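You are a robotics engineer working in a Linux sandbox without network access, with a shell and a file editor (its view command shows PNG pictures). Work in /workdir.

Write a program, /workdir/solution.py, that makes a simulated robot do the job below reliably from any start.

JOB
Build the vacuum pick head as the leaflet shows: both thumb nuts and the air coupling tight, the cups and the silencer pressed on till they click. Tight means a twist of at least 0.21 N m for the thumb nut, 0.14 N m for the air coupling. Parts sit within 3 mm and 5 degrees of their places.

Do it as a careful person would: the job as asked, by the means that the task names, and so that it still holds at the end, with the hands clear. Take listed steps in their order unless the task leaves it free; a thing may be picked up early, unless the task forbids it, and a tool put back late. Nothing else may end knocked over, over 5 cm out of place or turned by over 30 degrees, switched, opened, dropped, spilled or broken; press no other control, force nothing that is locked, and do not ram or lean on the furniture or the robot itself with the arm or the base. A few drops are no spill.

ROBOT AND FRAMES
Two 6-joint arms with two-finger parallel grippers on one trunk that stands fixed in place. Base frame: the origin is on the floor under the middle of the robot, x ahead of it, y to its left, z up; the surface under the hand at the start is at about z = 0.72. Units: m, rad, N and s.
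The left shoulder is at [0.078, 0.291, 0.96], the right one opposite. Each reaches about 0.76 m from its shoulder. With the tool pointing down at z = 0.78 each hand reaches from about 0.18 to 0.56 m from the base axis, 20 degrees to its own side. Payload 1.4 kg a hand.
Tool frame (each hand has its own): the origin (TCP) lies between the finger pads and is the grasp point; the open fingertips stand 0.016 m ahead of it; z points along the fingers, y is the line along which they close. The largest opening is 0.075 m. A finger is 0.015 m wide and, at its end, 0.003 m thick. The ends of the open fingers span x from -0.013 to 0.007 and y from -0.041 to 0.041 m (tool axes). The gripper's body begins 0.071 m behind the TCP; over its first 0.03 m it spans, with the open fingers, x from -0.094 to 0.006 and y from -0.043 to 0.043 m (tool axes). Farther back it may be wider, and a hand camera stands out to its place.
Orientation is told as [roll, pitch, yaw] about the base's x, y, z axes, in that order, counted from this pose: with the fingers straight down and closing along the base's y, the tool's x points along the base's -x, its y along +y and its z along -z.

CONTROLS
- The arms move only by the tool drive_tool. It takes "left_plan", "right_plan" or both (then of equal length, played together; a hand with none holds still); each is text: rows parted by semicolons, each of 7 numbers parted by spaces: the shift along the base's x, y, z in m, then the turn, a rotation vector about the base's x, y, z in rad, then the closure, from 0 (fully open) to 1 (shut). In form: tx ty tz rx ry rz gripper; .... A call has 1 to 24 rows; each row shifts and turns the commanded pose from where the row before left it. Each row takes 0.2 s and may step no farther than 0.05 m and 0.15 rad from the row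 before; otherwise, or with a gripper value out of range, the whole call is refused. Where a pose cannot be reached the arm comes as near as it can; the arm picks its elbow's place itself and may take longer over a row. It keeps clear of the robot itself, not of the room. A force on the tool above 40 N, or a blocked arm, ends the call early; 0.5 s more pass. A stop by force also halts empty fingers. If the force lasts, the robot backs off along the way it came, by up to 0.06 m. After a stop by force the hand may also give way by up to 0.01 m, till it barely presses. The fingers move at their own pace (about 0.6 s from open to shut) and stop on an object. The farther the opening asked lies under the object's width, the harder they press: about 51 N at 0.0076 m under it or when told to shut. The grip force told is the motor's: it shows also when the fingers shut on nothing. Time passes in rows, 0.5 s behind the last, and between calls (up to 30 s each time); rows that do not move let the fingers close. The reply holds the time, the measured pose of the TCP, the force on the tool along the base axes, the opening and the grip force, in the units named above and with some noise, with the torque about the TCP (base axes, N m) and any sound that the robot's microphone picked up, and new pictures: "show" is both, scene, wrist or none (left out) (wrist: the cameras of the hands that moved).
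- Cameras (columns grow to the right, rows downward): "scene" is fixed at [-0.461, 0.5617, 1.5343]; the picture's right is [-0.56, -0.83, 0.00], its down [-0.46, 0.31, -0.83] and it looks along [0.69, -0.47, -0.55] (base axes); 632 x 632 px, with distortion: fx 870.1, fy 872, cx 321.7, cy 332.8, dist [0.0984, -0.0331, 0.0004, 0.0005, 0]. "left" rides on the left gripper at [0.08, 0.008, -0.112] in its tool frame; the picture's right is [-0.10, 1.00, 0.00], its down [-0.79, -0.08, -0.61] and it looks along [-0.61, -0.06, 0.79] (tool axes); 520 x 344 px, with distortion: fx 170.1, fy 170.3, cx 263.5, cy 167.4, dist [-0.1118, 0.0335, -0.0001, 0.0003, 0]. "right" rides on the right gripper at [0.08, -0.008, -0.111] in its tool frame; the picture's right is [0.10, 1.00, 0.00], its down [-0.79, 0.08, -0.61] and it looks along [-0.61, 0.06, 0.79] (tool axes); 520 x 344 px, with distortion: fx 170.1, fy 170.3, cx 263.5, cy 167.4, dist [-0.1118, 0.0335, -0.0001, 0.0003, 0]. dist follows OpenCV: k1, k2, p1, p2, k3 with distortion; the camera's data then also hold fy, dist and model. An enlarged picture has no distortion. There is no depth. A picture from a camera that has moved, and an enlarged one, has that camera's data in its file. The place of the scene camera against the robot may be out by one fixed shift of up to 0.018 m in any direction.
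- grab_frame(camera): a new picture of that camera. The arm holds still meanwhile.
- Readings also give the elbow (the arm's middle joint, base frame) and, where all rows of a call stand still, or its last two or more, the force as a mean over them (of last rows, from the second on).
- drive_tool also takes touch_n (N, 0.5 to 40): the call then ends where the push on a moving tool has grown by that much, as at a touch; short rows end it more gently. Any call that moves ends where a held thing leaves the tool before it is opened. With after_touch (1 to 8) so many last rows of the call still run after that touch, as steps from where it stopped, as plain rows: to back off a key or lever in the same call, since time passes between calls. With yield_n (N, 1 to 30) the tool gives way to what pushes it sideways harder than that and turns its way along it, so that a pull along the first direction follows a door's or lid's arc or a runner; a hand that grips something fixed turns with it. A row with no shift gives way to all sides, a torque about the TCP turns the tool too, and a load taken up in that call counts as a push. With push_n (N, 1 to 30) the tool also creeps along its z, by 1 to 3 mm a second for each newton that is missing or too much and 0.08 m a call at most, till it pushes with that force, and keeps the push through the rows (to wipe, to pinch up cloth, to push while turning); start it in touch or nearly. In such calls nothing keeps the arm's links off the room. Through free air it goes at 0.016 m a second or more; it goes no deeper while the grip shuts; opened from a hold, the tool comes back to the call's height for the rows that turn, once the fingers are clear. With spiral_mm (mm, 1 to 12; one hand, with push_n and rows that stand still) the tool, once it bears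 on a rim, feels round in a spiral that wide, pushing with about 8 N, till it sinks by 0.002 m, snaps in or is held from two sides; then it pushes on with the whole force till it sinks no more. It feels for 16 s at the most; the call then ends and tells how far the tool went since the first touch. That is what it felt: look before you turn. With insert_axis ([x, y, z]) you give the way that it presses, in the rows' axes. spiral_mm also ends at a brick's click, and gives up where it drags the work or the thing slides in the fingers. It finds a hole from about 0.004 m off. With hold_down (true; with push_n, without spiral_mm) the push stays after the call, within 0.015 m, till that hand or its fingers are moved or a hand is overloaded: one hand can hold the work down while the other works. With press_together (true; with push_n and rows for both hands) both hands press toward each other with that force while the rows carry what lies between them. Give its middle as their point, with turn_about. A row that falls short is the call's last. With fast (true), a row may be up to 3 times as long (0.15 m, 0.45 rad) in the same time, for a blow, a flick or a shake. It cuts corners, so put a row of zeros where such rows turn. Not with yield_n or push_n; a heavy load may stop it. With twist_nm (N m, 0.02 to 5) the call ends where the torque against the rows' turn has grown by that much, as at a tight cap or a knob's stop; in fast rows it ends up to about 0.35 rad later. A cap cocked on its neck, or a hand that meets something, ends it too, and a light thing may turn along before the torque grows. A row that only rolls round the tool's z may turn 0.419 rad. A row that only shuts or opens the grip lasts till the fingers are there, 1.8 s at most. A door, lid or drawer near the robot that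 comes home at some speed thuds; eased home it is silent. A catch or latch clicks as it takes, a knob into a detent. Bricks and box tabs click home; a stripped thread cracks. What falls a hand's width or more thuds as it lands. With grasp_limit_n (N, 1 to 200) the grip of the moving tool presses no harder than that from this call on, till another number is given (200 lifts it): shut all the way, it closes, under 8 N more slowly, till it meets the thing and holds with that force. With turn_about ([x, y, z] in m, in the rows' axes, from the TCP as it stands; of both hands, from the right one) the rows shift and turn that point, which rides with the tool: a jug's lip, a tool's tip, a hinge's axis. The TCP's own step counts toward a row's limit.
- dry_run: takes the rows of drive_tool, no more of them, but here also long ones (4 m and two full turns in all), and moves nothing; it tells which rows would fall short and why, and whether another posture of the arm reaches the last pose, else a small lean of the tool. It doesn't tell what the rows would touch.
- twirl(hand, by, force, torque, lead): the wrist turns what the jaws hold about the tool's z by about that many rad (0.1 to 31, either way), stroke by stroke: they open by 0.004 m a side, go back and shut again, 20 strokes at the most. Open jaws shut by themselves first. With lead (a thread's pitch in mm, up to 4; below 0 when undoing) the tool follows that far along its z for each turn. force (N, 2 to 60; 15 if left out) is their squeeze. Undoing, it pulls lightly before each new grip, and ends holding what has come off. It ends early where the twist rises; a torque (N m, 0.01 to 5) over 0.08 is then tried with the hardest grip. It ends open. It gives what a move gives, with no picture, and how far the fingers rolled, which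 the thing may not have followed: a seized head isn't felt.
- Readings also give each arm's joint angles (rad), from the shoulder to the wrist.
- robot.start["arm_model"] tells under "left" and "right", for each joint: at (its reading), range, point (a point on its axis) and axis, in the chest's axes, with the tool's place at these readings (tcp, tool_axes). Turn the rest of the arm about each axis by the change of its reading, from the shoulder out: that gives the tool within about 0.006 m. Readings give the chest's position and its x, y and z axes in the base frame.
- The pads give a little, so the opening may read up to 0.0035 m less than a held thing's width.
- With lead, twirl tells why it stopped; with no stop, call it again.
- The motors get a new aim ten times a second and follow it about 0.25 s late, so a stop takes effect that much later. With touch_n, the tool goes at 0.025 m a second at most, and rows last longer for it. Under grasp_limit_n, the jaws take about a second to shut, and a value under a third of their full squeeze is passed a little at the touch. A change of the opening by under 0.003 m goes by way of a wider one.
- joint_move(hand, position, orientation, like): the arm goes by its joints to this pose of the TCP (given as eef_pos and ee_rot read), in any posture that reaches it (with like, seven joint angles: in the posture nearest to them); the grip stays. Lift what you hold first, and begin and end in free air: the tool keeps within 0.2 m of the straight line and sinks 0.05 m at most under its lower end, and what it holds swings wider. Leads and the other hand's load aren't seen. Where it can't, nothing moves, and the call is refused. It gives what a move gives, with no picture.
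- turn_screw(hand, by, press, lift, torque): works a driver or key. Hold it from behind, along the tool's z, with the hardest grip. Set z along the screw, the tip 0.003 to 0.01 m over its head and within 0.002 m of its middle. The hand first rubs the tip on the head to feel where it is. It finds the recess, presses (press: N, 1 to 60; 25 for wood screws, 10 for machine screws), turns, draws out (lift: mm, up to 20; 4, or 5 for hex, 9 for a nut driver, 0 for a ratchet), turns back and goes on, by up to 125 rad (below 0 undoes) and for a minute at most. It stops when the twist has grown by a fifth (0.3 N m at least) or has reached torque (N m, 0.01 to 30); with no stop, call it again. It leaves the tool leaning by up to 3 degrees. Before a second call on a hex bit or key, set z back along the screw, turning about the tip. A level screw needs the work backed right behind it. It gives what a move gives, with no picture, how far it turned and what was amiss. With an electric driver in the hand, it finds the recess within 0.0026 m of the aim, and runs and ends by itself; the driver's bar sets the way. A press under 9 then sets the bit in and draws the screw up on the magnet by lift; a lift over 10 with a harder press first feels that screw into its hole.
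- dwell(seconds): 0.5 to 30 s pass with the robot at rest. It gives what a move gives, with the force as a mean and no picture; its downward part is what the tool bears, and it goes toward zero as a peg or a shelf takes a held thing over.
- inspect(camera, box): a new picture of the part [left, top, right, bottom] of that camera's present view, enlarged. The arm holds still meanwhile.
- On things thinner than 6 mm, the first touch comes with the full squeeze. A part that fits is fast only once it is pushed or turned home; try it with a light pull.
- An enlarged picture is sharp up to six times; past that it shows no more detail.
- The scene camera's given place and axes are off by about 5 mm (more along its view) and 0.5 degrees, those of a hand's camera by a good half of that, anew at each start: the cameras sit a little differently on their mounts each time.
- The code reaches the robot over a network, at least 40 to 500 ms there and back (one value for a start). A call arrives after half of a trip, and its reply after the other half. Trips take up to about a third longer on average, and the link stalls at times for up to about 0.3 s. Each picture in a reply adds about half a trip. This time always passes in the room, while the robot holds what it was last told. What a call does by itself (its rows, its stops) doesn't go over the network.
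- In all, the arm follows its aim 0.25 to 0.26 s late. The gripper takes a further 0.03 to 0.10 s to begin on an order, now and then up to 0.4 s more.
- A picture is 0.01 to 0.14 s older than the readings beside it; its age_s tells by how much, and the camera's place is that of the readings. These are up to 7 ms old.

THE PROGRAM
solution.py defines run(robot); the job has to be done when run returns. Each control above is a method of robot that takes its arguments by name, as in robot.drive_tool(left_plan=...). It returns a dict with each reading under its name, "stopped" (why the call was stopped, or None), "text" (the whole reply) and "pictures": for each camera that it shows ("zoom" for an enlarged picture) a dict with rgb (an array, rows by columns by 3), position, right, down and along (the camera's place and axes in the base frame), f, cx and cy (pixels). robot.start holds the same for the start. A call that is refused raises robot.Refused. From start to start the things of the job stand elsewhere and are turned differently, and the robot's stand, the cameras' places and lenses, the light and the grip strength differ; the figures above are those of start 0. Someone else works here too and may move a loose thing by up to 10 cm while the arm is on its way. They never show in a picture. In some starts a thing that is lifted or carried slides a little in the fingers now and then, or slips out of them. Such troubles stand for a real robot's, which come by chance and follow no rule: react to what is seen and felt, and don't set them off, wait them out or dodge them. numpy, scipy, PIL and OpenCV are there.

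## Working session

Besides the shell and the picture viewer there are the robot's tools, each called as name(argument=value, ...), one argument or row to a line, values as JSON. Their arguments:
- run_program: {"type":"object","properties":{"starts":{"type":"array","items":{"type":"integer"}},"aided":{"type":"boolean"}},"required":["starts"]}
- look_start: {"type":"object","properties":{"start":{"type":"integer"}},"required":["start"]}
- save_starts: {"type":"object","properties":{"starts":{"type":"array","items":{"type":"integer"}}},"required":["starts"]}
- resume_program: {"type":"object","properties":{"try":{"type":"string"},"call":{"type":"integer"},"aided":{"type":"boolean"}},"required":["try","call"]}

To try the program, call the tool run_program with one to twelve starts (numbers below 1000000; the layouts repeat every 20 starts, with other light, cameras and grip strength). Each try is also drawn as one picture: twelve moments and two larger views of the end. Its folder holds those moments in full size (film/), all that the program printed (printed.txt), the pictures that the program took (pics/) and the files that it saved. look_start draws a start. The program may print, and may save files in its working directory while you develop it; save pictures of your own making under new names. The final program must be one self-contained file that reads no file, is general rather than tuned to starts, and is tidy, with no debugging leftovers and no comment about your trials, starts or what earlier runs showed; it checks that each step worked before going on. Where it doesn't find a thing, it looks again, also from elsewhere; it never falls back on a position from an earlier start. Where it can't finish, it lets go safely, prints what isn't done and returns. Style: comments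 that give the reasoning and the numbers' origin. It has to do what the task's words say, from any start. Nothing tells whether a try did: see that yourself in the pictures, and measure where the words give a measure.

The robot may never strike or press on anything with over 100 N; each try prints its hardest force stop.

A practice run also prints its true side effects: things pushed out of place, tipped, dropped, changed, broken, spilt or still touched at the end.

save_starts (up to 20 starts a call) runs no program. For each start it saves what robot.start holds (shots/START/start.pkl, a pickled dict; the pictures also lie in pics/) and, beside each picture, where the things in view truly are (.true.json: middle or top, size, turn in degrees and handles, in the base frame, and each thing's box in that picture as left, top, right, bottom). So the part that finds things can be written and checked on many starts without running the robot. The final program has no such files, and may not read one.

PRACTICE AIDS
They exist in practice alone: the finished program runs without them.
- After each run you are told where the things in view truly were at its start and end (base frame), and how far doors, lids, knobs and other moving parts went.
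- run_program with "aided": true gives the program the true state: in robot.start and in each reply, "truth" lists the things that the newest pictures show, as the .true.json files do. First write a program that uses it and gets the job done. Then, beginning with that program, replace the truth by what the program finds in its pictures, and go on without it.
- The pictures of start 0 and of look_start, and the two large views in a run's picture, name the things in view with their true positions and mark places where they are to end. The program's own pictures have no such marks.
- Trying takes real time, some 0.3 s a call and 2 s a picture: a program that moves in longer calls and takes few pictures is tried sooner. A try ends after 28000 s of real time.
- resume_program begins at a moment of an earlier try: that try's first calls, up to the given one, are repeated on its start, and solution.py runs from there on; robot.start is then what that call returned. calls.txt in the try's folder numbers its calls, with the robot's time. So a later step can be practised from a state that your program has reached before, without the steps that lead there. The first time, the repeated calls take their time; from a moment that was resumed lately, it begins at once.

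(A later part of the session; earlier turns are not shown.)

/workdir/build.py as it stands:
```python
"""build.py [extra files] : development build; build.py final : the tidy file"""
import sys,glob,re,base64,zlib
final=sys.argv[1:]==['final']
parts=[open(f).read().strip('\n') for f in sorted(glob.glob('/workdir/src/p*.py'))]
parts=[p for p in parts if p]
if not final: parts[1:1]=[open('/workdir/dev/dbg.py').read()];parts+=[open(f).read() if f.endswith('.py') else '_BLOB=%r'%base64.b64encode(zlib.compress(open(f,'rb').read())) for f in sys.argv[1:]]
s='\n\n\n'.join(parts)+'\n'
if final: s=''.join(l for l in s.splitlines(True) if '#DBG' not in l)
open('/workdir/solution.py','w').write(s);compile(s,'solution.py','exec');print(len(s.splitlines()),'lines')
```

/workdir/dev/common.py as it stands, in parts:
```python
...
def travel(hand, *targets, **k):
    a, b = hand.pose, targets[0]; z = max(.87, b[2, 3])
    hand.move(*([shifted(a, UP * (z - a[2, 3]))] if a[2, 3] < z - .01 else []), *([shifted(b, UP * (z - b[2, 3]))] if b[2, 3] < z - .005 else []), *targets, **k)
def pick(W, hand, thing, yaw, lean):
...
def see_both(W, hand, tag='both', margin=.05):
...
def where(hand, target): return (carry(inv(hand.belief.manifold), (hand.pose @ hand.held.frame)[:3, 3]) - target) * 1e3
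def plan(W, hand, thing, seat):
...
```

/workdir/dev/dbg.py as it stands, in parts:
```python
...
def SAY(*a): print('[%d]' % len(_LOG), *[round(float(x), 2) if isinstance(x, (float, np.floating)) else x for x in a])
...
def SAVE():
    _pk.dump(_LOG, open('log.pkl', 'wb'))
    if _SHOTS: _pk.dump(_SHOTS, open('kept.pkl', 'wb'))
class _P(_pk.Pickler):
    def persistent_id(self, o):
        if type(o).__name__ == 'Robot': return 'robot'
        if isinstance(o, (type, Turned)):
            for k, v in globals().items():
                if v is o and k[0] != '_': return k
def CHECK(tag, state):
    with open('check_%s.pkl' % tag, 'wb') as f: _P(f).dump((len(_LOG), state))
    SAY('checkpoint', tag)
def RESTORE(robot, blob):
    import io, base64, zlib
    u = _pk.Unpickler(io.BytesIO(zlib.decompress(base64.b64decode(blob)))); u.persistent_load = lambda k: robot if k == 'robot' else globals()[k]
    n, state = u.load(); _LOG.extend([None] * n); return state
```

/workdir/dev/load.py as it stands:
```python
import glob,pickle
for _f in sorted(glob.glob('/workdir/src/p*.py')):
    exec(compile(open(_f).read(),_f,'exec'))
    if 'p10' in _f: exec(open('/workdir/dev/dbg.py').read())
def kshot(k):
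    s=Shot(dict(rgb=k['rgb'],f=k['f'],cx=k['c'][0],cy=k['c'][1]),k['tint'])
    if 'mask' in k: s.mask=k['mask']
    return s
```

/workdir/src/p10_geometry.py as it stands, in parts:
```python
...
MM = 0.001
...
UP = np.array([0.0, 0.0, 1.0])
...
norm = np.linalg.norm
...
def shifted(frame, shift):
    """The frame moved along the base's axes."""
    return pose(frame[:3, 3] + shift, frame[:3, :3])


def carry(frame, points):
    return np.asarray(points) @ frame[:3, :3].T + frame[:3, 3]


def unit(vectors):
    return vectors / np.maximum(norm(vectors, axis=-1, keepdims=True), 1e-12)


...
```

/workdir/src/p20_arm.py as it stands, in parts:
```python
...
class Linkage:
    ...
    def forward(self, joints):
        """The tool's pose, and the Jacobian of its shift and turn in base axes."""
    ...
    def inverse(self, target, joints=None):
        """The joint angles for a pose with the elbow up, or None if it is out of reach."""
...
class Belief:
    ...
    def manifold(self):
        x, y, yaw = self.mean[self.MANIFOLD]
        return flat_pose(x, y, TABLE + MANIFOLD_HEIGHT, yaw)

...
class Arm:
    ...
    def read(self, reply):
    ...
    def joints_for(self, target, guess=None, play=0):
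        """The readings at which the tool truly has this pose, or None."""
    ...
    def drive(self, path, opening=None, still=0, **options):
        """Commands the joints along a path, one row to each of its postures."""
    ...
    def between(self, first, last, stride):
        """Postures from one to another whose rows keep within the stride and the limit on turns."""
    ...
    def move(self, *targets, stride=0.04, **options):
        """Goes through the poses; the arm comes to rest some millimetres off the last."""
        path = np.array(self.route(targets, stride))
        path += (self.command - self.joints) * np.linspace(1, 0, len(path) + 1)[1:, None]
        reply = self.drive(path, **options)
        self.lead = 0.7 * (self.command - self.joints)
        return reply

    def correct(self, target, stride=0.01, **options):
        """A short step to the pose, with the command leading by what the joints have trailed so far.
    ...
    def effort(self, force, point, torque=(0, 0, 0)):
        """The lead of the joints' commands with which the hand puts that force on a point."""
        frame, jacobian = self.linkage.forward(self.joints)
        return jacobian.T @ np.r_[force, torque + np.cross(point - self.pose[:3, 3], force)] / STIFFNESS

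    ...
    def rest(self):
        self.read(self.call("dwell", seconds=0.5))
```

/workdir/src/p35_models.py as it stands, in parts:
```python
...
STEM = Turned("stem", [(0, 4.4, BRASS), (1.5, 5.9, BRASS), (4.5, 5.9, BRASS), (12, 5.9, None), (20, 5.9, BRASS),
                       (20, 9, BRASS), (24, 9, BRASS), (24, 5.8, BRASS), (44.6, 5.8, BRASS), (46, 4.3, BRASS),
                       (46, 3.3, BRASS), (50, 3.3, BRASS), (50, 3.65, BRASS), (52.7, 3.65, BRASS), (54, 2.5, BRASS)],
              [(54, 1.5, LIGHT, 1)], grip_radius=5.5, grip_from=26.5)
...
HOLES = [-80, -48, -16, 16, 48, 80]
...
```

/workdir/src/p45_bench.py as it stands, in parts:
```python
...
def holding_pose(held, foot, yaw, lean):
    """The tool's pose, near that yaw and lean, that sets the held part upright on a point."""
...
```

View /workdir/view/o.jpg

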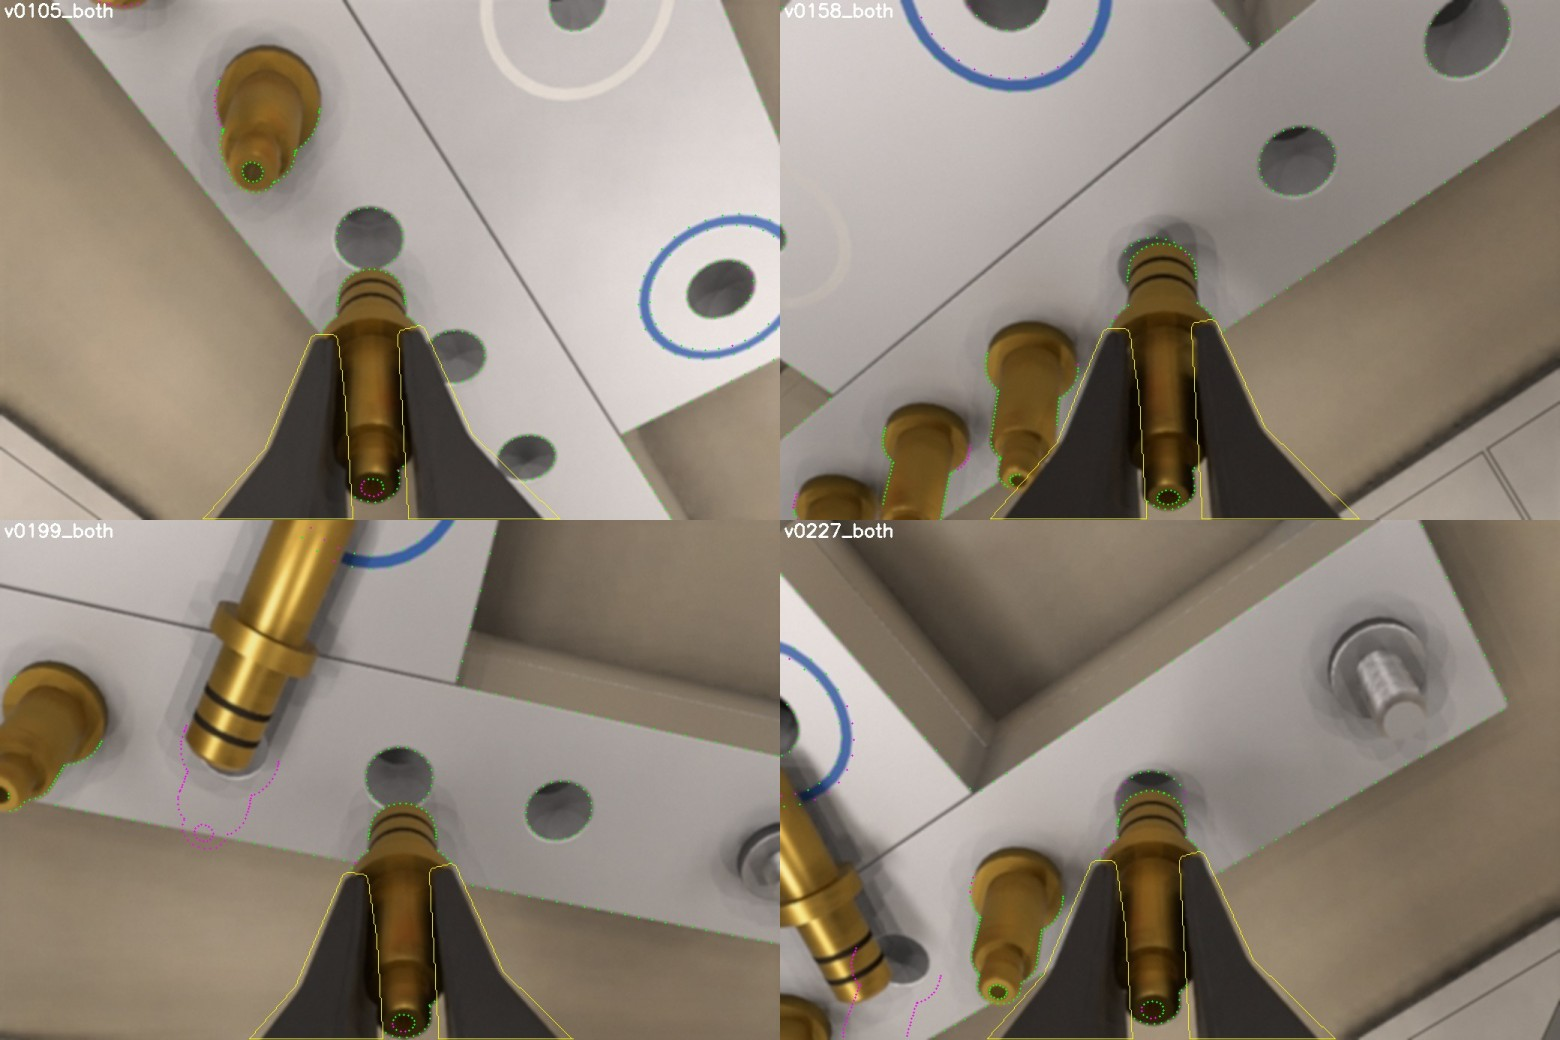

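```bash
cd /workdir && cat > dev/jsteps.py <<'E'
import sys;exec(open('/workdir/dev/load.py').read())
L=pickle.load(open(sys.argv[1]+'/log.pkl','rb'));a,b=int(sys.argv[2]),int(sys.argv[3])
np.set_printoptions(precision=1,formatter={'float':lambda x:'%6.1f'%x})
for i in range(a-1,b):
    l=L[i]
    if l is None or l['name']=='inspect':continue
    s=l['side']
    nx=next((m for m in L[i+1:] if m['side']==s),None)
    if nx is None:break
    print('%3d'%(i+1),s[0],l['name'][:5],'%2d'%(str(l['args']).count(';')+1),'dcmd',(nx['cmd']-l['cmd'])*1e3,'dq',(nx['q']-l['q'])*1e3,'lead',(nx['cmd']-nx['q'])*1e3)
E
python3 dev/jsteps.py runs/014_start0 48 135
```

```text
 48 l drive  7 dcmd [ 589.2  121.6  496.7 -1043.7   -1.1  437.6] dq [ 582.1  114.6  491.6 -1032.3  -15.2  426.1] lead [   7.6    6.9    2.1   -4.6    5.4    6.8]
 49 l dwell  1 dcmd [   0.0    0.0    0.0    0.0    0.0    0.0] dq [   0.1   -0.4    0.4    0.0    0.0    0.1] lead [   7.5    7.3    1.8   -4.6    5.4    6.7]
 51 l drive  2 dcmd [  -1.5   35.9   19.6  -52.3   -1.3   -2.9] dq [   0.7   39.5   19.4  -56.9    0.4    0.7] lead [   5.2    3.7    1.9    0.0    3.7    3.1]
 52 l drive  3 dcmd [  -0.0  110.0   40.8 -149.8    0.1   -0.7] dq [   0.5  107.6   39.2 -141.8    0.4    0.4] lead [   4.7    6.2    3.6   -8.0    3.5    2.0]
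 53 l drive  2 dcmd [  -0.3   28.4    8.1  -37.7    0.1   -0.9] dq [   1.6   31.6    5.2  -36.9    1.6    1.5] lead [   2.8    3.0    6.4   -8.8    1.9   -0.4]
 54 l drive  2 dcmd [   0.0    0.0    0.0    0.0    0.0    0.0] dq [  -3.0   -0.9    1.8   -2.8   -2.2   -2.7] lead [   5.8    3.9    4.6   -5.9    4.1    2.4]
 55 l drive  4 dcmd [  -1.8 -108.1  -35.3  143.0   -1.3   -0.8] dq [   1.0  -99.7  -22.2  132.9   -0.1    0.7] lead [   3.0   -4.6   -8.5    4.2    3.0    0.8]
 56 l drive  2 dcmd [  -3.8 -153.3  -80.8  243.1   -1.6   -1.0] dq [  -2.2 -153.5  -83.3  247.9   -0.0   -4.1] lead [   1.4   -4.4   -6.0   -0.6    1.4    3.9]
 57 l dwell  1 dcmd [   0.0    0.0    0.0    0.0    0.0    0.0] dq [  -1.7    0.7    0.2    0.3   -2.2   -0.6] lead [   3.0   -5.1   -6.2   -0.9    3.6    4.5]
 59 l drive 14 dcmd [ 644.5 1075.7 -1463.9  339.7    0.9   -1.2] dq [ 644.4 1057.8 -1455.8  338.4    8.2    8.0] lead [   3.0   12.9  -14.3    0.4   -3.7   -4.7]
 60 l dwell  1 dcmd [   0.0    0.0    0.0    0.0    0.0    0.0] dq [   0.6   -0.4   -0.2    0.4    2.3    0.6] lead [   2.4   13.2  -14.1   -0.0   -6.0   -5.3]
 62 l drive  1 dcmd [   3.3   11.3   15.3  -32.5   -5.6   -1.8] dq [   1.0   18.8    0.1  -15.4   -8.9   -4.6] lead [   4.7    5.7    1.1  -17.1   -2.7   -2.5]
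 63 l drive  2 dcmd [   1.2    5.1   13.0  -22.5   -2.7   -0.7] dq [   2.3    5.9    7.9  -21.7   -3.1   -1.4] lead [   3.6    4.9    6.2  -17.9   -2.3   -1.8]
 64 l drive  5 dcmd [   0.1   16.0   21.7  -38.6    0.2    0.2] dq [  -0.1   17.9   18.1  -36.0   -0.1   -0.1] lead [   3.8    3.0    9.8  -20.5   -2.1   -1.5]
 65 l drive  4 dcmd [   0.1   24.0   22.1  -46.9    0.3    0.4] dq [  -0.1   22.3   12.9  -34.3    1.8    1.7] lead [   4.1    4.7   19.0  -33.1   -3.6   -2.8]
 66 l drive  8 dcmd [  -4.1   48.3   11.5   85.7    7.1    2.3] dq [  -0.2   -0.2    2.3    1.9    1.3   -2.1] lead [   0.2   53.3   28.2   50.7    2.2    1.6]
 67 l drive  2 dcmd [  -0.2  -53.3  -28.2  -50.7   -2.2   -1.6] dq [  -1.4   -3.4   -0.0   -3.6   -0.2    2.5] lead [   1.4    3.4    0.0    3.6    0.2   -2.5]
 68 l drive  2 dcmd [   0.0    0.0    0.0    0.0    0.0    0.0] dq [   0.6   -0.7    7.5    0.3   -1.3   -1.4] lead [   0.8    4.0   -7.5    3.4    1.5   -1.1]
 69 l drive  4 dcmd [  -2.1  -63.8  -53.6  117.5   -0.8    1.5] dq [  -1.0  -57.1  -47.6  112.7   -0.0   -1.1] lead [  -0.4   -2.7  -13.5    8.2    0.7    1.5]
 70 l drive 17 dcmd [-822.2 -840.9 1334.2 -317.8    7.6   14.6] dq [-826.0 -853.2 1320.8 -304.4   14.9   15.6] lead [   3.4    9.6   -0.1   -5.3   -6.6    0.5]
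 71 l dwell  1 dcmd [   0.0    0.0    0.0    0.0    0.0    0.0] dq [   1.4   -0.7    0.3    0.4    0.8   -0.6] lead [   2.0   10.3   -0.4   -5.7   -7.4    1.1]
 73 l drive  2 dcmd [  -4.7   33.8   15.6  -46.6   -4.3   -5.0] dq [  -1.8   34.1   14.9  -45.9   -2.9    0.1] lead [  -0.8   10.0    0.3   -6.4   -8.9   -4.0]
 74 l drive  3 dcmd [  -2.5   91.3   37.6 -128.5   -3.2   -1.9] dq [  -6.0   89.8   40.6 -132.1   -7.8   -2.9] lead [   2.7   11.4   -2.6   -2.8   -4.3   -3.0]
 75 l drive  2 dcmd [   0.8   23.6    5.6  -28.0   -0.5   -1.3] dq [   0.9   25.9    3.5  -26.2   -0.9   -4.0] lead [   2.7    9.1   -0.5   -4.6   -3.8   -0.2]
 76 l drive  2 dcmd [   0.0    0.0    0.0    0.0    0.0    0.0] dq [  -2.4    3.6   -1.1    1.7   -2.4   -2.4] lead [   5.1    5.5    0.6   -6.3   -1.4    2.2]
 77 l drive  4 dcmd [  -2.9  -84.1  -33.5  122.1   -3.4   -3.5] dq [  -2.9  -74.5  -25.0  109.5    0.2   -1.0] lead [   5.1   -4.1   -7.9    6.3   -4.9   -0.3]
 78 l drive  2 dcmd [  -2.8 -127.7  -72.8  206.3    6.2    1.0] dq [  -0.8 -125.2  -79.4  214.6    0.2   -0.9] lead [   3.1   -6.6   -1.4   -2.0    1.1    1.5]
 79 l dwell  1 dcmd [   0.0    0.0    0.0    0.0    0.0    0.0] dq [   0.4    0.5    0.4   -0.9    0.1    0.4] lead [   2.7   -7.1   -1.8   -1.1    1.0    1.2]
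 81 l drive 15 dcmd [ 793.2 1000.5 -1473.4  438.0    4.2   -2.6] dq [ 792.1  983.9 -1464.1  433.9    5.3    1.6] lead [   3.8    9.5  -11.1    3.1   -0.1   -3.0]
 82 l dwell  1 dcmd [   0.0    0.0    0.0    0.0    0.0    0.0] dq [  -0.1   -0.7    0.1    0.6   -0.0   -0.1] lead [   4.0   10.1  -11.2    2.5   -0.1   -2.8]
 84 l drive  1 dcmd [   2.2   25.2  -16.2   -0.7   -4.3   -3.4] dq [   0.8   24.0  -10.1   -0.7   -3.0   -2.3] lead [   5.3   11.4  -17.3    2.5   -1.3   -3.9]
 85 l drive  2 dcmd [   1.4    6.6    7.1  -15.8   -1.8   -1.2] dq [   2.9   11.3   -6.9   -5.5    2.2    0.9] lead [   3.8    6.7   -3.3   -7.8   -5.3   -6.0]
 86 l drive  5 dcmd [   0.0   12.0   27.1  -40.7   -1.0   -1.2] dq [   1.7   10.0   25.2  -39.1   -1.2   -0.2] lead [   2.1    8.8   -1.4   -9.3   -5.0   -7.0]
 87 l drive  4 dcmd [  -0.6   20.8   27.9  -48.7   -1.4   -1.2] dq [  -1.1   17.8   25.4  -44.8   -4.2   -3.9] lead [   2.6   11.9    1.1  -13.2   -2.2   -4.3]
 88 l drive  7 dcmd [  -2.6   39.0   26.1   33.8    5.7    3.5] dq [   0.0   -4.9   13.2   -7.4    2.0   -0.0] lead [  -0.0   55.8   14.0   28.0    1.4   -0.8]
 89 l drive  2 dcmd [   0.0  -55.8  -14.0  -28.0   -1.4    0.8] dq [  -2.8   -8.4    9.9   -9.2   -4.9   -1.7] lead [   2.8    8.4   -9.9    9.2    4.9    1.7]
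 90 l drive  2 dcmd [   0.0    0.0    0.0    0.0    0.0    0.0] dq [   1.3    4.5  -10.4    9.8    1.3    0.3] lead [   1.5    3.9    0.5   -0.6    3.6    1.4]
 91 l drive  4 dcmd [  -1.8  -48.6  -84.9  129.7   -2.8   -0.8] dq [  -1.6  -36.7  -81.7  132.4    1.3   -1.7] lead [   1.3   -7.9   -2.8   -3.3   -0.5    2.3]
 92 l drive 13 dcmd [-582.6 -571.1 1055.6 -185.8    4.4   11.5] dq [-584.9 -591.1 1055.1 -186.6    7.0   18.3] lead [   3.7   12.1   -2.2   -2.5   -3.1   -4.5]
 93 l dwell  1 dcmd [   0.0    0.0    0.0    0.0    0.0    0.0] dq [   0.1   -1.0    0.7    0.3   -0.0    0.1] lead [   3.6   13.2   -2.9   -2.8   -3.1   -4.6]
 95 l drive  2 dcmd [  -0.3   27.3   11.3  -34.0    0.0   -3.4] dq [  -0.2   30.8    8.2  -30.8    0.4   -5.2] lead [   3.5    9.7    0.2   -6.1   -3.5   -2.8]
 96 l drive  3 dcmd [   0.3   62.4   29.9  -93.1   -0.6   -1.0] dq [  -1.4   62.1   30.5  -90.6    0.1   -1.4] lead [   5.2   10.1   -0.4   -8.6   -4.2   -2.4]
 97 l drive  2 dcmd [   1.0   15.5    5.3  -22.4   -0.6    0.1] dq [   3.2   19.6    0.1  -19.8   -0.0    1.2] lead [   3.0    5.9    4.8  -11.2   -4.8   -3.5]
 98 l drive  2 dcmd [   0.0    0.0    0.0    0.0    0.0    0.0] dq [  -0.2    0.3    1.2   -1.1   -3.8   -7.2] lead [   3.2    5.6    3.6  -10.2   -1.0    3.7]
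 99 l drive  4 dcmd [   0.3  -57.9  -26.6   86.8   -3.0   -6.8] dq [   2.9  -50.8  -11.4   65.2    1.1    0.9] lead [   0.7   -1.5  -11.6   11.5   -5.1   -4.0]
100 l drive  2 dcmd [  -2.9  -92.8  -52.8  147.1    5.0    4.4] dq [  -3.9  -89.1  -59.5  155.8   -0.5   -3.9] lead [   1.7   -5.1   -4.8    2.8    0.4    4.4]
101 l dwell  1 dcmd [   0.0    0.0    0.0    0.0    0.0    0.0] dq [  -0.2    1.9   -1.5   -0.4    0.0   -0.2] lead [   1.9   -7.0   -3.4    3.2    0.4    4.5]
103 l drive 12 dcmd [ 453.7  658.9 -1061.9  394.3    1.9 1663.0] dq [ 451.5  643.8 -1058.3  396.1    1.1 1665.8] lead [   4.0    8.1   -7.0    1.4    1.2    1.8]
104 l dwell  1 dcmd [   0.0    0.0    0.0    0.0    0.0    0.0] dq [   1.9   -1.3    0.1    1.1   -0.0    0.9] lead [   2.1    9.4   -7.1    0.2    1.3    0.8]
106 l drive  1 dcmd [   3.7   -7.8   52.4  -54.0   -1.1   -2.3] dq [   2.2   -4.9   70.1  -60.2   -0.3    2.1] lead [   3.5    6.6  -24.9    6.5    0.5   -3.5]
107 l drive  1 dcmd [   0.4    6.2   -0.6  -11.2   -0.3   -1.8] dq [   0.1    0.6   -8.8   -5.8   -1.2   -5.5] lead [   3.9   12.2  -16.7    1.0    1.4    0.2]
108 l drive  5 dcmd [   0.3   16.5   20.2  -36.3   -0.2   -0.6] dq [   0.9   11.0    3.9  -19.9    0.2    0.0] lead [   3.3   17.7   -0.3  -15.4    1.0   -0.5]
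109 l drive  2 dcmd [  -5.7  -33.6  -33.2   70.9   -0.7    1.0] dq [  -3.0   -7.0  -13.1   44.3    0.9   -0.8] lead [   0.6   -8.9  -20.4   11.2   -0.7    1.3]
110 l dwell  1 dcmd [   0.0    0.0    0.0    0.0    0.0    0.0] dq [   0.4   -1.3    3.2   -4.0    0.1    0.5] lead [   0.2   -7.6  -23.6   15.2   -0.8    0.9]
112 l drive  1 dcmd [   1.5   -1.1    3.2  -15.9    0.1    2.7] dq [  -1.8   -9.9   -0.4   -8.9   -1.2    3.8] lead [   3.5    1.2  -20.0    8.1    0.5   -0.2]
113 l drive  2 dcmd [   0.0    8.5    7.4  -14.9   -0.1    0.3] dq [   2.7   -2.5    7.2  -13.7    0.4    2.0] lead [   0.8   12.3  -19.8    6.9    0.0   -2.0]
114 l drive  6 dcmd [   1.6   20.6   20.1  -35.6    0.2   -0.7] dq [   0.2   14.9   13.6  -27.5   -0.0   -1.8] lead [   2.2   17.9  -13.2   -1.2    0.3   -0.9]
115 l drive  2 dcmd [  -2.4  -28.5  -30.5   66.0    0.1    0.0] dq [  -1.8   -5.7  -21.4   53.2    0.7    0.3] lead [   1.6   -4.9  -22.3   11.6   -0.3   -1.2]
116 l dwell  1 dcmd [   0.0    0.0    0.0    0.0    0.0    0.0] dq [   0.7   -0.6    1.6   -3.0    0.1    0.8] lead [   0.9   -4.3  -23.9   14.6   -0.3   -2.0]
118 l drive  1 dcmd [   2.0    1.0    3.4  -15.6    0.7   -0.3] dq [   0.8   -6.1   -3.0  -10.0   -1.0   -0.6] lead [   2.0    2.8  -17.5    9.0    1.4   -1.8]
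119 l drive  2 dcmd [   1.0    8.0    9.2  -14.8    0.2   -0.5] dq [   1.2    6.2   -1.3   -5.0   -0.0    0.2] lead [   1.9    4.5   -7.0   -0.8    1.7   -2.5]
120 l drive  5 dcmd [   1.1   16.1   25.9  -39.5    0.5   -0.5] dq [   0.9    5.8   30.5  -35.3   -0.1    0.9] lead [   2.0   14.8  -11.7   -5.0    2.3   -3.9]
121 l drive  2 dcmd [  -3.6  -26.2  -36.6   69.2   -0.8    1.4] dq [  -1.9   -6.0  -32.3   52.3   -0.7   -0.4] lead [   0.3   -5.5  -15.9   12.0    2.2   -2.1]
122 l dwell  1 dcmd [   0.0    0.0    0.0    0.0    0.0    0.0] dq [  -1.1    1.4   -3.4    2.1    0.0   -1.1] lead [   1.4   -6.8  -12.5    9.8    2.1   -1.0]
124 l drive  1 dcmd [   0.3    3.2    3.6  -13.2    0.7   -1.8] dq [  -0.1   -0.8   -2.5   -4.6    0.4   -0.8] lead [   1.7   -2.8   -6.3    1.3    2.4   -2.1]
125 l drive  2 dcmd [   0.6    5.5   12.4  -18.5    0.6   -0.4] dq [  -0.9    0.2   18.1  -17.3   -0.1    1.1] lead [   3.2    2.6  -12.0    0.1    3.1   -3.6]
126 l drive  5 dcmd [   0.4   16.5   20.1  -37.4    0.5   -0.6] dq [   2.0    9.6    8.6  -28.2    0.5    0.3] lead [   1.6    9.4   -0.5   -9.1    3.2   -4.5]
127 l drive  2 dcmd [  -1.3  -24.0  -38.3   70.5   -2.0    2.2] dq [   0.5   -6.4  -17.6   52.0    0.6    0.5] lead [  -0.1   -8.1  -21.2    9.4    0.6   -2.8]
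128 l dwell  1 dcmd [   0.0    0.0    0.0    0.0    0.0    0.0] dq [  -0.6   -1.2    1.9   -3.6    0.2   -1.5] lead [   0.5   -6.9  -23.1   13.0    0.4   -1.3]
130 l drive  1 dcmd [   0.9   -0.1    2.2  -15.9    0.9   -2.2] dq [   1.1   -1.3  -17.4    2.7   -1.2    0.6] lead [   0.3   -5.7   -3.5   -5.6    2.5   -4.2]
131 l drive  2 dcmd [   1.0    5.1   15.2  -20.6    0.4   -0.8] dq [  -0.3   -2.3    3.6  -15.1    0.7   -4.8] lead [   1.5    1.8    8.1  -11.2    2.2   -0.2]
132 l drive  6 dcmd [   0.4   17.1   29.6  -40.8    0.7    0.3] dq [  -0.5    5.8   38.4  -43.3   -0.0   -0.5] lead [   2.4   13.1   -0.7   -8.7    2.9    0.5]
133 l drive  2 dcmd [  -2.1  -22.2  -47.2   78.0   -1.6    2.5] dq [  -1.0   -4.9  -24.3   56.2   -1.2   -1.0] lead [   1.3   -4.2  -23.6   13.2    2.4    4.0]
134 l drive  7 dcmd [   1.1   43.5   53.9 -107.6    1.1    2.2] dq [   1.3   16.1    5.6  -44.9    1.0    6.1] lead [   1.1   23.2   24.7  -49.5    2.5    0.0]
135 l drive  5 dcmd [  -1.1   25.4    0.3   50.6   36.2    0.2] dq [  -0.7   -1.4    3.7   -0.1    4.9   -0.7] lead [   0.7   50.0   21.3    1.1   33.9    1.0]
```

```bash
cd /workdir && cat dev/e7.py dev/e3.py; python3 - <<'E'
import pickle,numpy as np
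np.set_printoptions(suppress=True,precision=4,linewidth=200)
L=pickle.load(open('runs/014_start0/log.pkl','rb'))
for i in list(range(99,116)):
    l=L[i];r=l['reply']
    if 'left_eef_pos' in r: print(i+1,l['name'],r.get('clock'),r['left_eef_pos'],r['left_ee_rot'],r['left_joint angles'],r['left_force'],r.get('left_mean force'))
print(L[109]['reply']['text'])
E
python3 -c "import mujoco" ; nproc; head -20 runs/014_start0/calls.txt | cut -c1-200
```

```text
def run(robot):
    try:
        B = Belief(); L, R = Hand(robot, 'left', B), Hand(robot, 'right', B)
        park(R)
        L.move(pose((.42, 0, .87), tool_axes(-.6, .1))); L.rest()
        q0 = L.command.copy()
        for d in [2] * 14 + [-2] * 22 + [2] * 16:
            L.drive([L.command + d * 1e-3])
        rng = np.random.default_rng(0)
        for n in (1, 4, 12):
            for i in range(14):
                L.drive(np.linspace(L.command, q0 + rng.uniform(-.025, .025, 6), n + 1)[1:]); 
    finally: SAVE()
def run(robot):
    s=Rec(robot);rng=np.random.default_rng(1)
    try:
        m=[t for t in robot.start['truth'] if 'manifold' in t['name']][0]
        Rm=Rv([0,0,np.radians(m['yaw'])]);c=np.array(m['centre'])+Rm@[0,.026,0]
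        for h,by in(('right',-.3),('left',.3)): s.go(h,[.25,by*1.4,.97],ori(0))
        for h,by in(('right',-.3),('left',.3)):
            K=Kin(robot.start,h)
            for g in (0,.5,.84,1,0):
                s.go(h,[.33,by*.6,.93],ori(0),g=g,still=4)
                s.call('inspect','finger',camera=h,box=[206,110,380,225] if h=='left' else [147,110,321,225])
            n=0
            while n<22:
                p=c+[rng.uniform(-.05,.02),rng.uniform(-.12,.12),0];p[2]=rng.uniform(.815,.89)
                rad=np.arctan2(p[1]-by,p[0]-.06);R=ori(rad+rng.uniform(-1.3,1.3),rng.uniform(-.15,.5))
                q,e=K.ik(p,R,[.5,.9,1.2,.8,1.57,0] if h=='left' else [.5,.9,1.2,.8,1.57,0])
                if e>1e-5 or q[2]<.75 or (q<K.rng[:,0]+.1).any() or (q>K.rng[:,1]-.1).any(): continue
                n+=1
                s.go(h,p,R)
                s.go(h,p+rng.normal(0,.003,3))
                s.call('dwell',seconds=.5)
                s.call('inspect','zoom',camera=h,box=[153,50,373,196])
                if n%4==0:
                    s.call('dwell',seconds=.5)
                    s.call('inspect','zoom',camera=h,box=[176,70,350,185])
            s.go(h,s.cmd[h][0]+[0,0,.05]);s.go(h,[.25,by*1.4,.97],ori(0))
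    finally: s.save()
100 drive_tool 136.9 [0.357, 0.2498, 0.8354] [-0.037, 0.038, -0.203] [0.155, 0.452, 0.0, 1.873, 0.859, 1.536, -0.045] [-0.6, -0.6, -2.2] None
101 dwell 138.1 [0.3574, 0.2498, 0.8351] [-0.037, 0.038, -0.203] [0.155, 0.452, 0.0, 1.873, 0.857, 1.536, -0.045] [-0.6, -0.1, -1.6] [0.14, -0.17, -1.47]
103 drive_tool 141.6 [0.4448, -0.0273, 0.8169] [0.023, 0.033, 1.012] [0.607, 1.094, 0.0, 0.817, 1.251, 1.536, 1.618] [0.9, -0.1, 1.5] None
104 dwell 142.8 [0.4441, -0.028, 0.8175] [0.023, 0.033, 1.011] [0.609, 1.094, 0.0, 0.817, 1.251, 1.536, 1.62] [0.6, 0.3, 0.2] [0.54, -0.23, 0.35]
106 drive_tool 144.0 [0.4402, -0.0267, 0.8024] [0.028, 0.033, 1.011] [0.611, 1.089, 0.0, 0.887, 1.192, 1.536, 1.621] [2.5, -1.1, 0.1] None
107 drive_tool 144.9 [0.4429, -0.0289, 0.8043] [0.014, 0.035, 1.005] [0.611, 1.093, 0.0, 0.873, 1.19, 1.536, 1.616] [-8.3, 6.4, -1.1] None
108 drive_tool 146.7 [0.4442, -0.0303, 0.798] [0.009, 0.035, 1.004] [0.613, 1.103, 0.0, 0.878, 1.169, 1.536, 1.616] [1.8, -1.1, 4.1] None
109 drive_tool 147.8 [0.4405, -0.0257, 0.8047] [0.033, 0.033, 1.007] [0.607, 1.094, 0.0, 0.867, 1.211, 1.536, 1.614] [0.3, 1.0, -2.5] None
110 dwell 149.0 [0.4406, -0.026, 0.8045] [0.031, 0.033, 1.007] [0.609, 1.094, 0.0, 0.867, 1.21, 1.536, 1.614] [-0.4, -0.9, -1.8] [0.44, -0.75, -1.87]
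112 drive_tool 150.3 [0.4443, -0.0277, 0.8094] [0.012, 0.035, 1.012] [0.607, 1.084, 0.0, 0.871, 1.199, 1.536, 1.62] [-10.2, 6.2, -1.2] None
113 drive_tool 151.4 [0.4449, -0.0297, 0.8088] [0.003, 0.035, 1.011] [0.609, 1.082, 0.0, 0.876, 1.185, 1.536, 1.62] [4.5, -3.8, 0.0] None
114 drive_tool 153.4 [0.4451, -0.03, 0.7982] [0.004, 0.035, 1.009] [0.611, 1.096, 0.0, 0.888, 1.159, 1.536, 1.62] [1.6, -1.6, 1.9] None
115 drive_tool 154.5 [0.441, -0.0259, 0.8063] [0.03, 0.033, 1.012] [0.609, 1.089, 0.0, 0.871, 1.21, 1.536, 1.62] [-3.6, 3.0, -2.5] None
116 dwell 155.7 [0.4411, -0.0264, 0.8062] [0.028, 0.033, 1.012] [0.609, 1.089, 0.0, 0.871, 1.208, 1.536, 1.62] [0.1, 0.3, -2.1] [-0.11, 0.26, -1.48]
clock: 149.0
left_eef_pos: [0.4406, -0.026, 0.8045]
left_ee_rot: [0.031, 0.033, 1.007]
left_force: [-0.4, -0.9, -1.8]
left_mean force: [0.44, -0.75, -1.87]
left_moment: [-0.02, -0.01, 0.0]
left_gripper_width: 0.0106
left_gripper_force: 50.6
left_joint angles: [0.609, 1.094, 0.0, 0.867, 1.21, 1.536, 1.614]
left_elbow: [0.2702, 0.1529, 1.0815]
right_eef_pos: [0.2191, -0.4109, 0.9528]
right_ee_rot: [-0.042, 0.021, 0.019]
right_force: [-1.2, 0.1, -0.8]
right_mean force: [-0.23, 0.24, -0.18]
right_moment: [-0.04, -0.03, -0.02]
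right_gripper_width: 0.0747
right_gripper_force: 0.1
right_joint angles: [-0.463, -0.152, 0.0, 2.077, 1.215, 1.618, -0.482]
right_elbow: [0.0422, -0.2896, 1.221]
chest position: [-0.0, 0.0001, 0.96]
chest axes: [[1.0, 0.0, 0.0], [0.0, 1.0, 0.0], [0.0, 0.0, 1.0]]
2
1 2.5 s drive_tool
2 4.0 s drive_tool
3 5.8 s drive_tool
4 5.9 s inspect
5 7.8 s drive_tool
6 8.0 s inspect
7 10.0 s drive_tool
8 10.2 s inspect
9 11.6 s drive_tool
10 11.8 s inspect
11 12.8 s inspect
12 13.1 s inspect
13 14.8 s drive_tool
14 16.0 s dwell
15 16.2 s inspect
16 18.5 s drive_tool
17 19.8 s dwell
18 19.9 s inspect
19 23.7 s drive_tool
20 24.9 s dwell
```

```bash
cd /workdir && python3 - <<'E'
import pickle,numpy as np
np.set_printoptions(suppress=True,precision=4,linewidth=200)
for run in ('014_start0','011_start7','006_start2'):
  try: L=pickle.load(open('runs/%s/log.pkl'%run,'rb'))
  except Exception as e: print(e);continue
  try:
    Q=np.array([l['reply']['left_joint angles'] for l in L if l and 'left_joint angles' in l['reply'] and l['side']=='left'])
  except Exception as e:
    print(type(L),L[0].keys() if isinstance(L[0],dict) else L[0][:2]);continue
  print(run,Q.shape)
  for j in (0,1,3,4,5,6):
    q=np.unique(Q[:,j]);S=np.arange(0.0012,0.006,2e-7)
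    a=np.abs(np.exp(2j*np.pi*q[None]/S[:,None]).mean(1));k=a.argmax()
    print(j,len(q),'%.6f'%S[k],a[k].round(2))
  print(np.unique(Q[:,5]))
E
```

```text
014_start0 (191, 7)
0 56 0.001746 0.56
1 100 0.002342 0.57
3 114 0.001745 0.57
4 129 0.002341 0.55
5 23 0.001745 0.51
6 33 0.002342 0.55
[1.215 1.529 1.531 1.532 1.534 1.536 1.538 1.539 1.541 1.543 1.545 1.546 1.548 1.55  1.552 1.567 1.58  1.648 1.649 1.665 1.667 1.67  1.676]
011_start7 (96, 7)
0 28 0.002334 0.57
1 27 0.002336 0.61
3 36 0.002351 0.52
4 30 0.002338 0.61
5 26 0.002347 0.49
6 28 0.002349 0.56
[1.555 1.56  1.566 1.567 1.569 1.571 1.573 1.574 1.576 1.578 1.58  1.581 1.583 1.585 1.587 1.588 1.59  1.592 1.593 1.595 1.597 1.599 1.6   1.602 1.606 1.607]
<class 'list'> ('start', {})
```

```bash
cd /workdir && cat >> dev/common.py <<'E'
def wiggle(hand, target, lead, force, radii, per=8, **k):
    q0 = hand.joints_for(target, hand.joints, hand.play)
    base = q0 + lead + hand.effort(-UP * force, (hand.pose @ hand.held.frame)[:3, 3])
    F = hand.linkage.forward(base)[0]; path = []
    for i, r in enumerate(radii):
        a = 2 * math.pi * i / per
        q = hand.linkage.inverse(shifted(F, r * MM * np.array([math.cos(a), math.sin(a), 0])), base)
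        path.append(base if q is None else q)
    return hand.drive(path, **k)
E
cat > dev/e10.py <<'E'
def run(robot):
    try:
        W, L, R = RESTORE(robot, _BLOB); B = W.belief
        x = HOLES[3]
        t = min([t for t in W.loose if t.shape is STEM], key=lambda t: t.frame[0, 3]); seat = np.array([x, 0, -20]) * MM; entry = seat * (1, 1, 0)
        c, lean, y0, y1 = plan(W, L, t, seat)
        pick(W, L, t, y0, lean)
        at = lambda z, off=(0, 0, 0): holding_pose(L.held.frame, carry(B.manifold, entry + np.array(off) * MM) + UP * z, y1, lean)
        travel(L, at(.02)); L.rest(); see_both(W, L)
        CHECK('held', (W, L, R, y1, lean, entry))
        # flat spot: how does the foot follow?
        off = (16, 0, 0)
        L.correct(at(.012, off)); L.correct(at(.006, off), stride=.004); L.correct(at(.002, off), stride=.004); lead = L.lead.copy(); SAY(where(L, entry) - off, lead * 1e3)
        for force in (1.5,):
            for r in (0, 5, 8):
                q0 = L.joints_for(at(0, off), L.joints, L.play)
                base = q0 + lead + L.effort(-UP * force, (L.pose @ L.held.frame)[:3, 3]); F = L.linkage.forward(base)[0]
                for i in range(8 if r else 1):
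                    a = i * math.pi / 4; d = r * MM * np.array([math.cos(a), math.sin(a), 0])
                    L.drive([L.linkage.inverse(shifted(F, d), base)]); SAY(force, B.manifold[:3, :3].T @ d * 1e3, where(L, entry) - off, L.force[2])
        for off in ((2.5, 0, 0), (0, 2.5, 0), (-2.5, 0, 0), (0, -2.5, 0), (3, 3, 0), (-3, -3, 0)):
            L.move(at(.02), stride=.01)
            L.correct(at(.012, off)); L.correct(at(.006, off), stride=.004); L.correct(at(.002, off), stride=.004); lead = L.lead.copy(); a = where(L, entry)
            wiggle(L, at(0, off), lead, 1.5, [0, 0, 0]); b = where(L, entry)
            wiggle(L, at(0, off), lead, 1.5, np.r_[3, 6, np.linspace(9, 2, 20), 0]); SAY(off, a, b, where(L, entry), L.force[2])
    finally: SAVE()
E
python3 build.py dev/common.py runs/014_start0/check_setup.pkl dev/e10.py
```

```text
1085 lines
```

resume_program(
  try="014_start0",
  call=47,
  aided=true,
)

```text
start 0: the program crashed; ended at 62 s after 0 calls; force stops 0; side effects: none; picture: runs/015_start0/film.png
truly, at the start (base frame, m): vacuum manifold middle [0.42, -0.013, 0.749], turned -92.0 degrees; brass stem middle [0.325, 0.308, 0.759], turned -103.0 degrees; brass stem middle [0.314, 0.259, 0.759], turned -103.0 degrees; brass stem middle [0.392, 0.293, 0.759], turned 161.0 degrees; brass stem middle [0.362, 0.248, 0.759], turned -103.0 degrees; brass stem middle [0.433, 0.273, 0.759], turned 150.0 degrees; brass stem middle [0.411, 0.236, 0.759], turned -103.0 degrees; keeper plate middle [0.294, -0.051, 0.74], turned -95.0 degrees; suction cup middle [0.377, -0.239, 0.744], turned -90.0 degrees; suction cup middle [0.377, -0.289, 0.744], turned -90.0 degrees; suction cup middle [0.427, -0.239, 0.744], turned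 -90.0 degrees; suction cup middle [0.427, -0.289, 0.744], turned -90.0 degrees; suction cup middle [0.477, -0.239, 0.744], turned -90.0 degrees; suction cup middle [0.47, -0.28, 0.744], turned -123.0 degrees; thumb nut middle [0.527, -0.239, 0.739], turned -90.0 degrees; thumb nut middle [0.527, -0.289, 0.739], turned -90.0 degrees
truly, at the end (base frame, m): vacuum manifold middle [0.42, -0.013, 0.749], turned -92.0 degrees; brass stem middle [0.325, 0.308, 0.759], turned -103.0 degrees; brass stem middle [0.314, 0.259, 0.759], turned -103.0 degrees; brass stem middle [0.392, 0.293, 0.759], turned 161.0 degrees; brass stem middle [0.362, 0.248, 0.759], turned -103.0 degrees; brass stem middle [0.433, 0.273, 0.759], turned 150.0 degrees; brass stem middle [0.411, 0.236, 0.759], turned -103.0 degrees; keeper plate middle [0.294, -0.051, 0.74], turned -95.0 degrees; suction cup middle [0.377, -0.239, 0.744], turned -90.0 degrees; suction cup middle [0.377, -0.289, 0.744], turned -90.0 degrees; suction cup middle [0.427, -0.239, 0.744], turned -90.0 degrees; suction cup middle [0.427, -0.289, 0.744], turned -90.0 degrees; suction cup middle [0.477, -0.239, 0.744], turned -90.0 degrees; suction cup middle [0.47, -0.28, 0.744], turned -123.0 degrees; thumb nut middle [0.527, -0.239, 0.739], turned -90.0 degrees; thumb nut middle [0.527, -0.289, 0.739], turned -90.0 degrees
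Traceback (most recent call last):
  File "solution.py", line 1064, in run
    c, lean, y0, y1 = plan(W, L, t, seat)
                      ~~~~^^^^^^^^^^^^^^^
  File "solution.py", line 1025, in plan
    a = W.stance(hand, lambda y, l: grip_pose(sh, thing.frame[:3, 3], y, l), lean, 2 * sh.grip_radius + .014, thing, ys(thing.frame))
  File "solution.py", line 890, in stance
    blocks, points = self.blocks(without), hand_points(opening)
                     ~~~~~~~~~~~^^^^^^^^^
  File "solution.py", line 885, in blocks
    found += [one for thing in things if thing is not without for one in blocks_of(thing.shape, frame @ thing.frame)]
                                                                         ~~~~~~~~~^^^^^^^^^^^^^^^^^^^^^^^^^^^^^^^^^^
  File "solution.py", line 837, in blocks_of
    return [block(frame, 0, 0, radius, frame[2, 3] + height) for height, radius in zip(shape.heights, shape.radii)
                                                                                       ^^^^^^^^^^^^^
AttributeError: 'Keeper' object has no attribute 'heights'
```

```bash
cd /workdir && sed -i 's/isinstance(o, (type, Turned))/isinstance(o, (type, Turned, Keeper))/' dev/dbg.py && sed -i 's/W, L, R = RESTORE(robot, _BLOB); B = W.belief/W, L, R = RESTORE(robot, _BLOB); B = W.belief\n        for t in W.loose:\n            if isinstance(t.shape, Keeper): t.shape = KEEPER/' dev/e10.py && python3 build.py dev/common.py runs/014_start0/check_setup.pkl dev/e10.py
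```

```text
1087 lines
```

resume_program(
  try="014_start0",
  call=47,
  aided=true,
)

```text
start 0: the program ran to its end; ended at 166 s after 70 calls; force stops 0; side effects: stem is still touched; picture: runs/016_start0/film.png
truly, at the start (base frame, m): vacuum manifold middle [0.42, -0.013, 0.749], turned -92.0 degrees; brass stem middle [0.325, 0.308, 0.759], turned -103.0 degrees; brass stem middle [0.314, 0.259, 0.759], turned -103.0 degrees; brass stem middle [0.392, 0.293, 0.759], turned 161.0 degrees; brass stem middle [0.362, 0.248, 0.759], turned -103.0 degrees; brass stem middle [0.433, 0.273, 0.759], turned 150.0 degrees; brass stem middle [0.411, 0.236, 0.759], turned -103.0 degrees; keeper plate middle [0.294, -0.051, 0.74], turned -95.0 degrees; suction cup middle [0.377, -0.239, 0.744], turned -90.0 degrees; suction cup middle [0.377, -0.289, 0.744], turned -90.0 degrees; suction cup middle [0.427, -0.239, 0.744], turned -90.0 degrees; suction cup middle [0.427, -0.289, 0.744], turned -90.0 degrees; suction cup middle [0.477, -0.239, 0.744], turned -90.0 degrees; suction cup middle [0.47, -0.28, 0.744], turned -123.0 degrees; thumb nut middle [0.527, -0.239, 0.739], turned -90.0 degrees; thumb nut middle [0.527, -0.289, 0.739], turned -90.0 degrees
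truly, at the end (base frame, m): vacuum manifold middle [0.42, -0.013, 0.749], turned -92.0 degrees; brass stem middle [0.325, 0.308, 0.759], turned -103.0 degrees; brass stem middle [0.445, -0.029, 0.779], turned -36.0 degrees; brass stem middle [0.392, 0.293, 0.759], turned 161.0 degrees; brass stem middle [0.362, 0.248, 0.759], turned -103.0 degrees; brass stem middle [0.433, 0.273, 0.759], turned 150.0 degrees; brass stem middle [0.411, 0.236, 0.759], turned -103.0 degrees; keeper plate middle [0.294, -0.051, 0.74], turned -95.0 degrees; suction cup middle [0.377, -0.239, 0.744], turned -90.0 degrees; suction cup middle [0.377, -0.289, 0.744], turned -90.0 degrees; suction cup middle [0.427, -0.239, 0.744], turned -90.0 degrees; suction cup middle [0.427, -0.289, 0.744], turned -90.0 degrees; suction cup middle [0.477, -0.239, 0.744], turned -90.0 degrees; suction cup middle [0.47, -0.28, 0.744], turned -123.0 degrees; thumb nut middle [0.527, -0.239, 0.739], turned -90.0 degrees; thumb nut middle [0.527, -0.289, 0.739], turned -90.0 degrees
[47] plan left stem 0.52 [ 0.   -8.52 59.86]
[50] part_stem 90/0.76 [-2.05 -0.45 -0.   -0.11  0.3   0.  ]
[54] gripped [-0.74  0.37 -0.78] 10.8 [-0.27  0.45 -0.46]
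[58] held_stem 43/0.66 [ 0.19 -0.25 -0.08 -0.34 -0.98 -0.  ]
[61] both 213/0.96 52/0.85 [ 0.98 -0.15 -0.56] [-0.1   0.22 -0.03  0.3   0.56]
[61] checkpoint held
[64] [-0.75  0.55  0.87] [ 3.26 -0.52  5.05 -8.17  0.55  4.44]
[65] 1.5 [0. 0. 0.] [-1.09  0.42 -0.33] 2.1
[66] 1.5 [-0.13  5.    0.  ] [-0.6   1.57 -0.58] 1.4
[67] 1.5 [-3.62  3.44  0.  ] [-0.67  1.94 -0.09] 2.2
[68] 1.5 [-5.   -0.13  0.  ] [-0.57  1.85  0.11] 1.7
[69] 1.5 [-3.44 -3.62  0.  ] [-0.08  1.07  0.12] 1.1
[70] 1.5 [ 0.13 -5.    0.  ] [ 0.9  -0.29 -0.5 ] 1.5
[71] 1.5 [ 3.62 -3.44  0.  ] [ 2.68 -1.4  -0.5 ] 1.0
[72] 1.5 [5.   0.13 0.  ] [ 2.87 -1.32 -0.41] 0.5
[73] 1.5 [3.44 3.62 0.  ] [ 3.38 -0.12 -0.7 ] 0.9
[74] 1.5 [-0.2  8.   0. ] [ 2.15  3.38 -0.73] 0.7
[75] 1.5 [-5.8   5.51  0.  ] [1.64 4.38 0.31] 2.2
[76] 1.5 [-8.  -0.2  0. ] [ 0.39  2.27 -0.09] 2.2
[77] 1.5 [-5.51 -5.8   0.  ] [-0.68  0.14 -0.06] 1.1
[78] 1.5 [ 0.2 -8.   0. ] [ 1.23 -2.34  0.18] 0.7
[79] 1.5 [ 5.8  -5.51  0.  ] [ 5.2  -4.33 -0.99] 0.5
[80] 1.5 [8.  0.2 0. ] [ 7.17 -1.48 -0.86] 1.7
[81] 1.5 [5.51 5.8  0.  ] [ 8.42  1.33 -0.28] 1.5
[87] (2.5, 0, 0) [ 1.86 -0.08  2.95] [ 0.53 -0.31 -3.63] [ 0.21  0.05 -7.81] -0.6
[93] (0, 2.5, 0) [0.43 3.37 5.75] [-0.69  2.34 -0.54] [ 0.84  3.68 -0.76] 0.9
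[99] (-2.5, 0, 0) [-2.48 -0.33  3.75] [-3.95  0.94  0.18] [-2.73  0.8  -1.37] -0.3
[105] (0, -2.5, 0) [ 0.07 -1.7   4.75] [-0.2  -1.9  -0.16] [ 0.78 -1.13 -0.63] -1.1
[111] (3, 3, 0) [2.85 3.55 3.01] [ 1.49  2.98 -0.5 ] [ 3.41  5.69 -0.4 ] 0.5
[117] (-3, -3, 0) [-2.9  -2.42  5.24] [-4.71 -3.45 -0.42] [-0.8   0.04 -2.05] -1.9
```

```bash
cd /workdir && cat > dev/e11.py <<'E'
def slide(L, at, entry, lead, force, gain, dither, n=10):
    u = np.zeros(3); out = []
    for i in range(n):
        q0 = L.joints_for(at(0), L.joints, L.play)
        base = q0 + lead + L.effort(-UP * force, (L.pose @ L.held.frame)[:3, 3]); F = L.linkage.forward(base)[0]
        ring = [dither * MM * np.array([math.cos(a), math.sin(a), 0]) for a in np.arange(4) * math.pi / 2] if dither and i else []
        path = [L.linkage.inverse(shifted(F, u + d), base) for d in ring + [0]]
        L.drive(L.between(L.command, path[0], .004) + path[1:])
        w = where(L, entry); out.append(w)
        if w[2] < -3.2: break
        e = L.belief.manifold[:3, :3] @ (w * (1, 1, 0)) * MM
        u -= unit(e) * max(gain * norm(e), .8 * MM)
    SAY('   ', len(out), ' '.join('(%.1f %.1f %.1f)' % tuple(w) for w in out), L.force[2])
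def run(robot):
    try:
        W, L, R, y1, lean, entry = RESTORE(robot, _BLOB); B = W.belief
        at = lambda z, off=(0, 0, 0): holding_pose(L.held.frame, carry(B.manifold, entry + np.array(off) * MM) + UP * z, y1, lean)
        for force, gain, dither in ((3, 1.2, 0), (3, 1., 3), (5, 1.3, 3)):
          SAY(force, gain, dither)
          for off in ((2.5, 0, 0), (0, 2.5, 0), (-2.5, 0, 0), (0, -2.5, 0)):
            L.move(at(.018), stride=.01)
            L.correct(at(.011, off)); L.correct(at(.006, off), stride=.004); L.correct(at(.002, off), stride=.004); lead = L.lead.copy()
            slide(L, lambda z: at(z, off), entry, lead, force, gain, dither)
    finally: SAVE()
E
python3 build.py dev/common.py runs/016_start0/check_held.pkl dev/e11.py
```

```text
1083 lines
```

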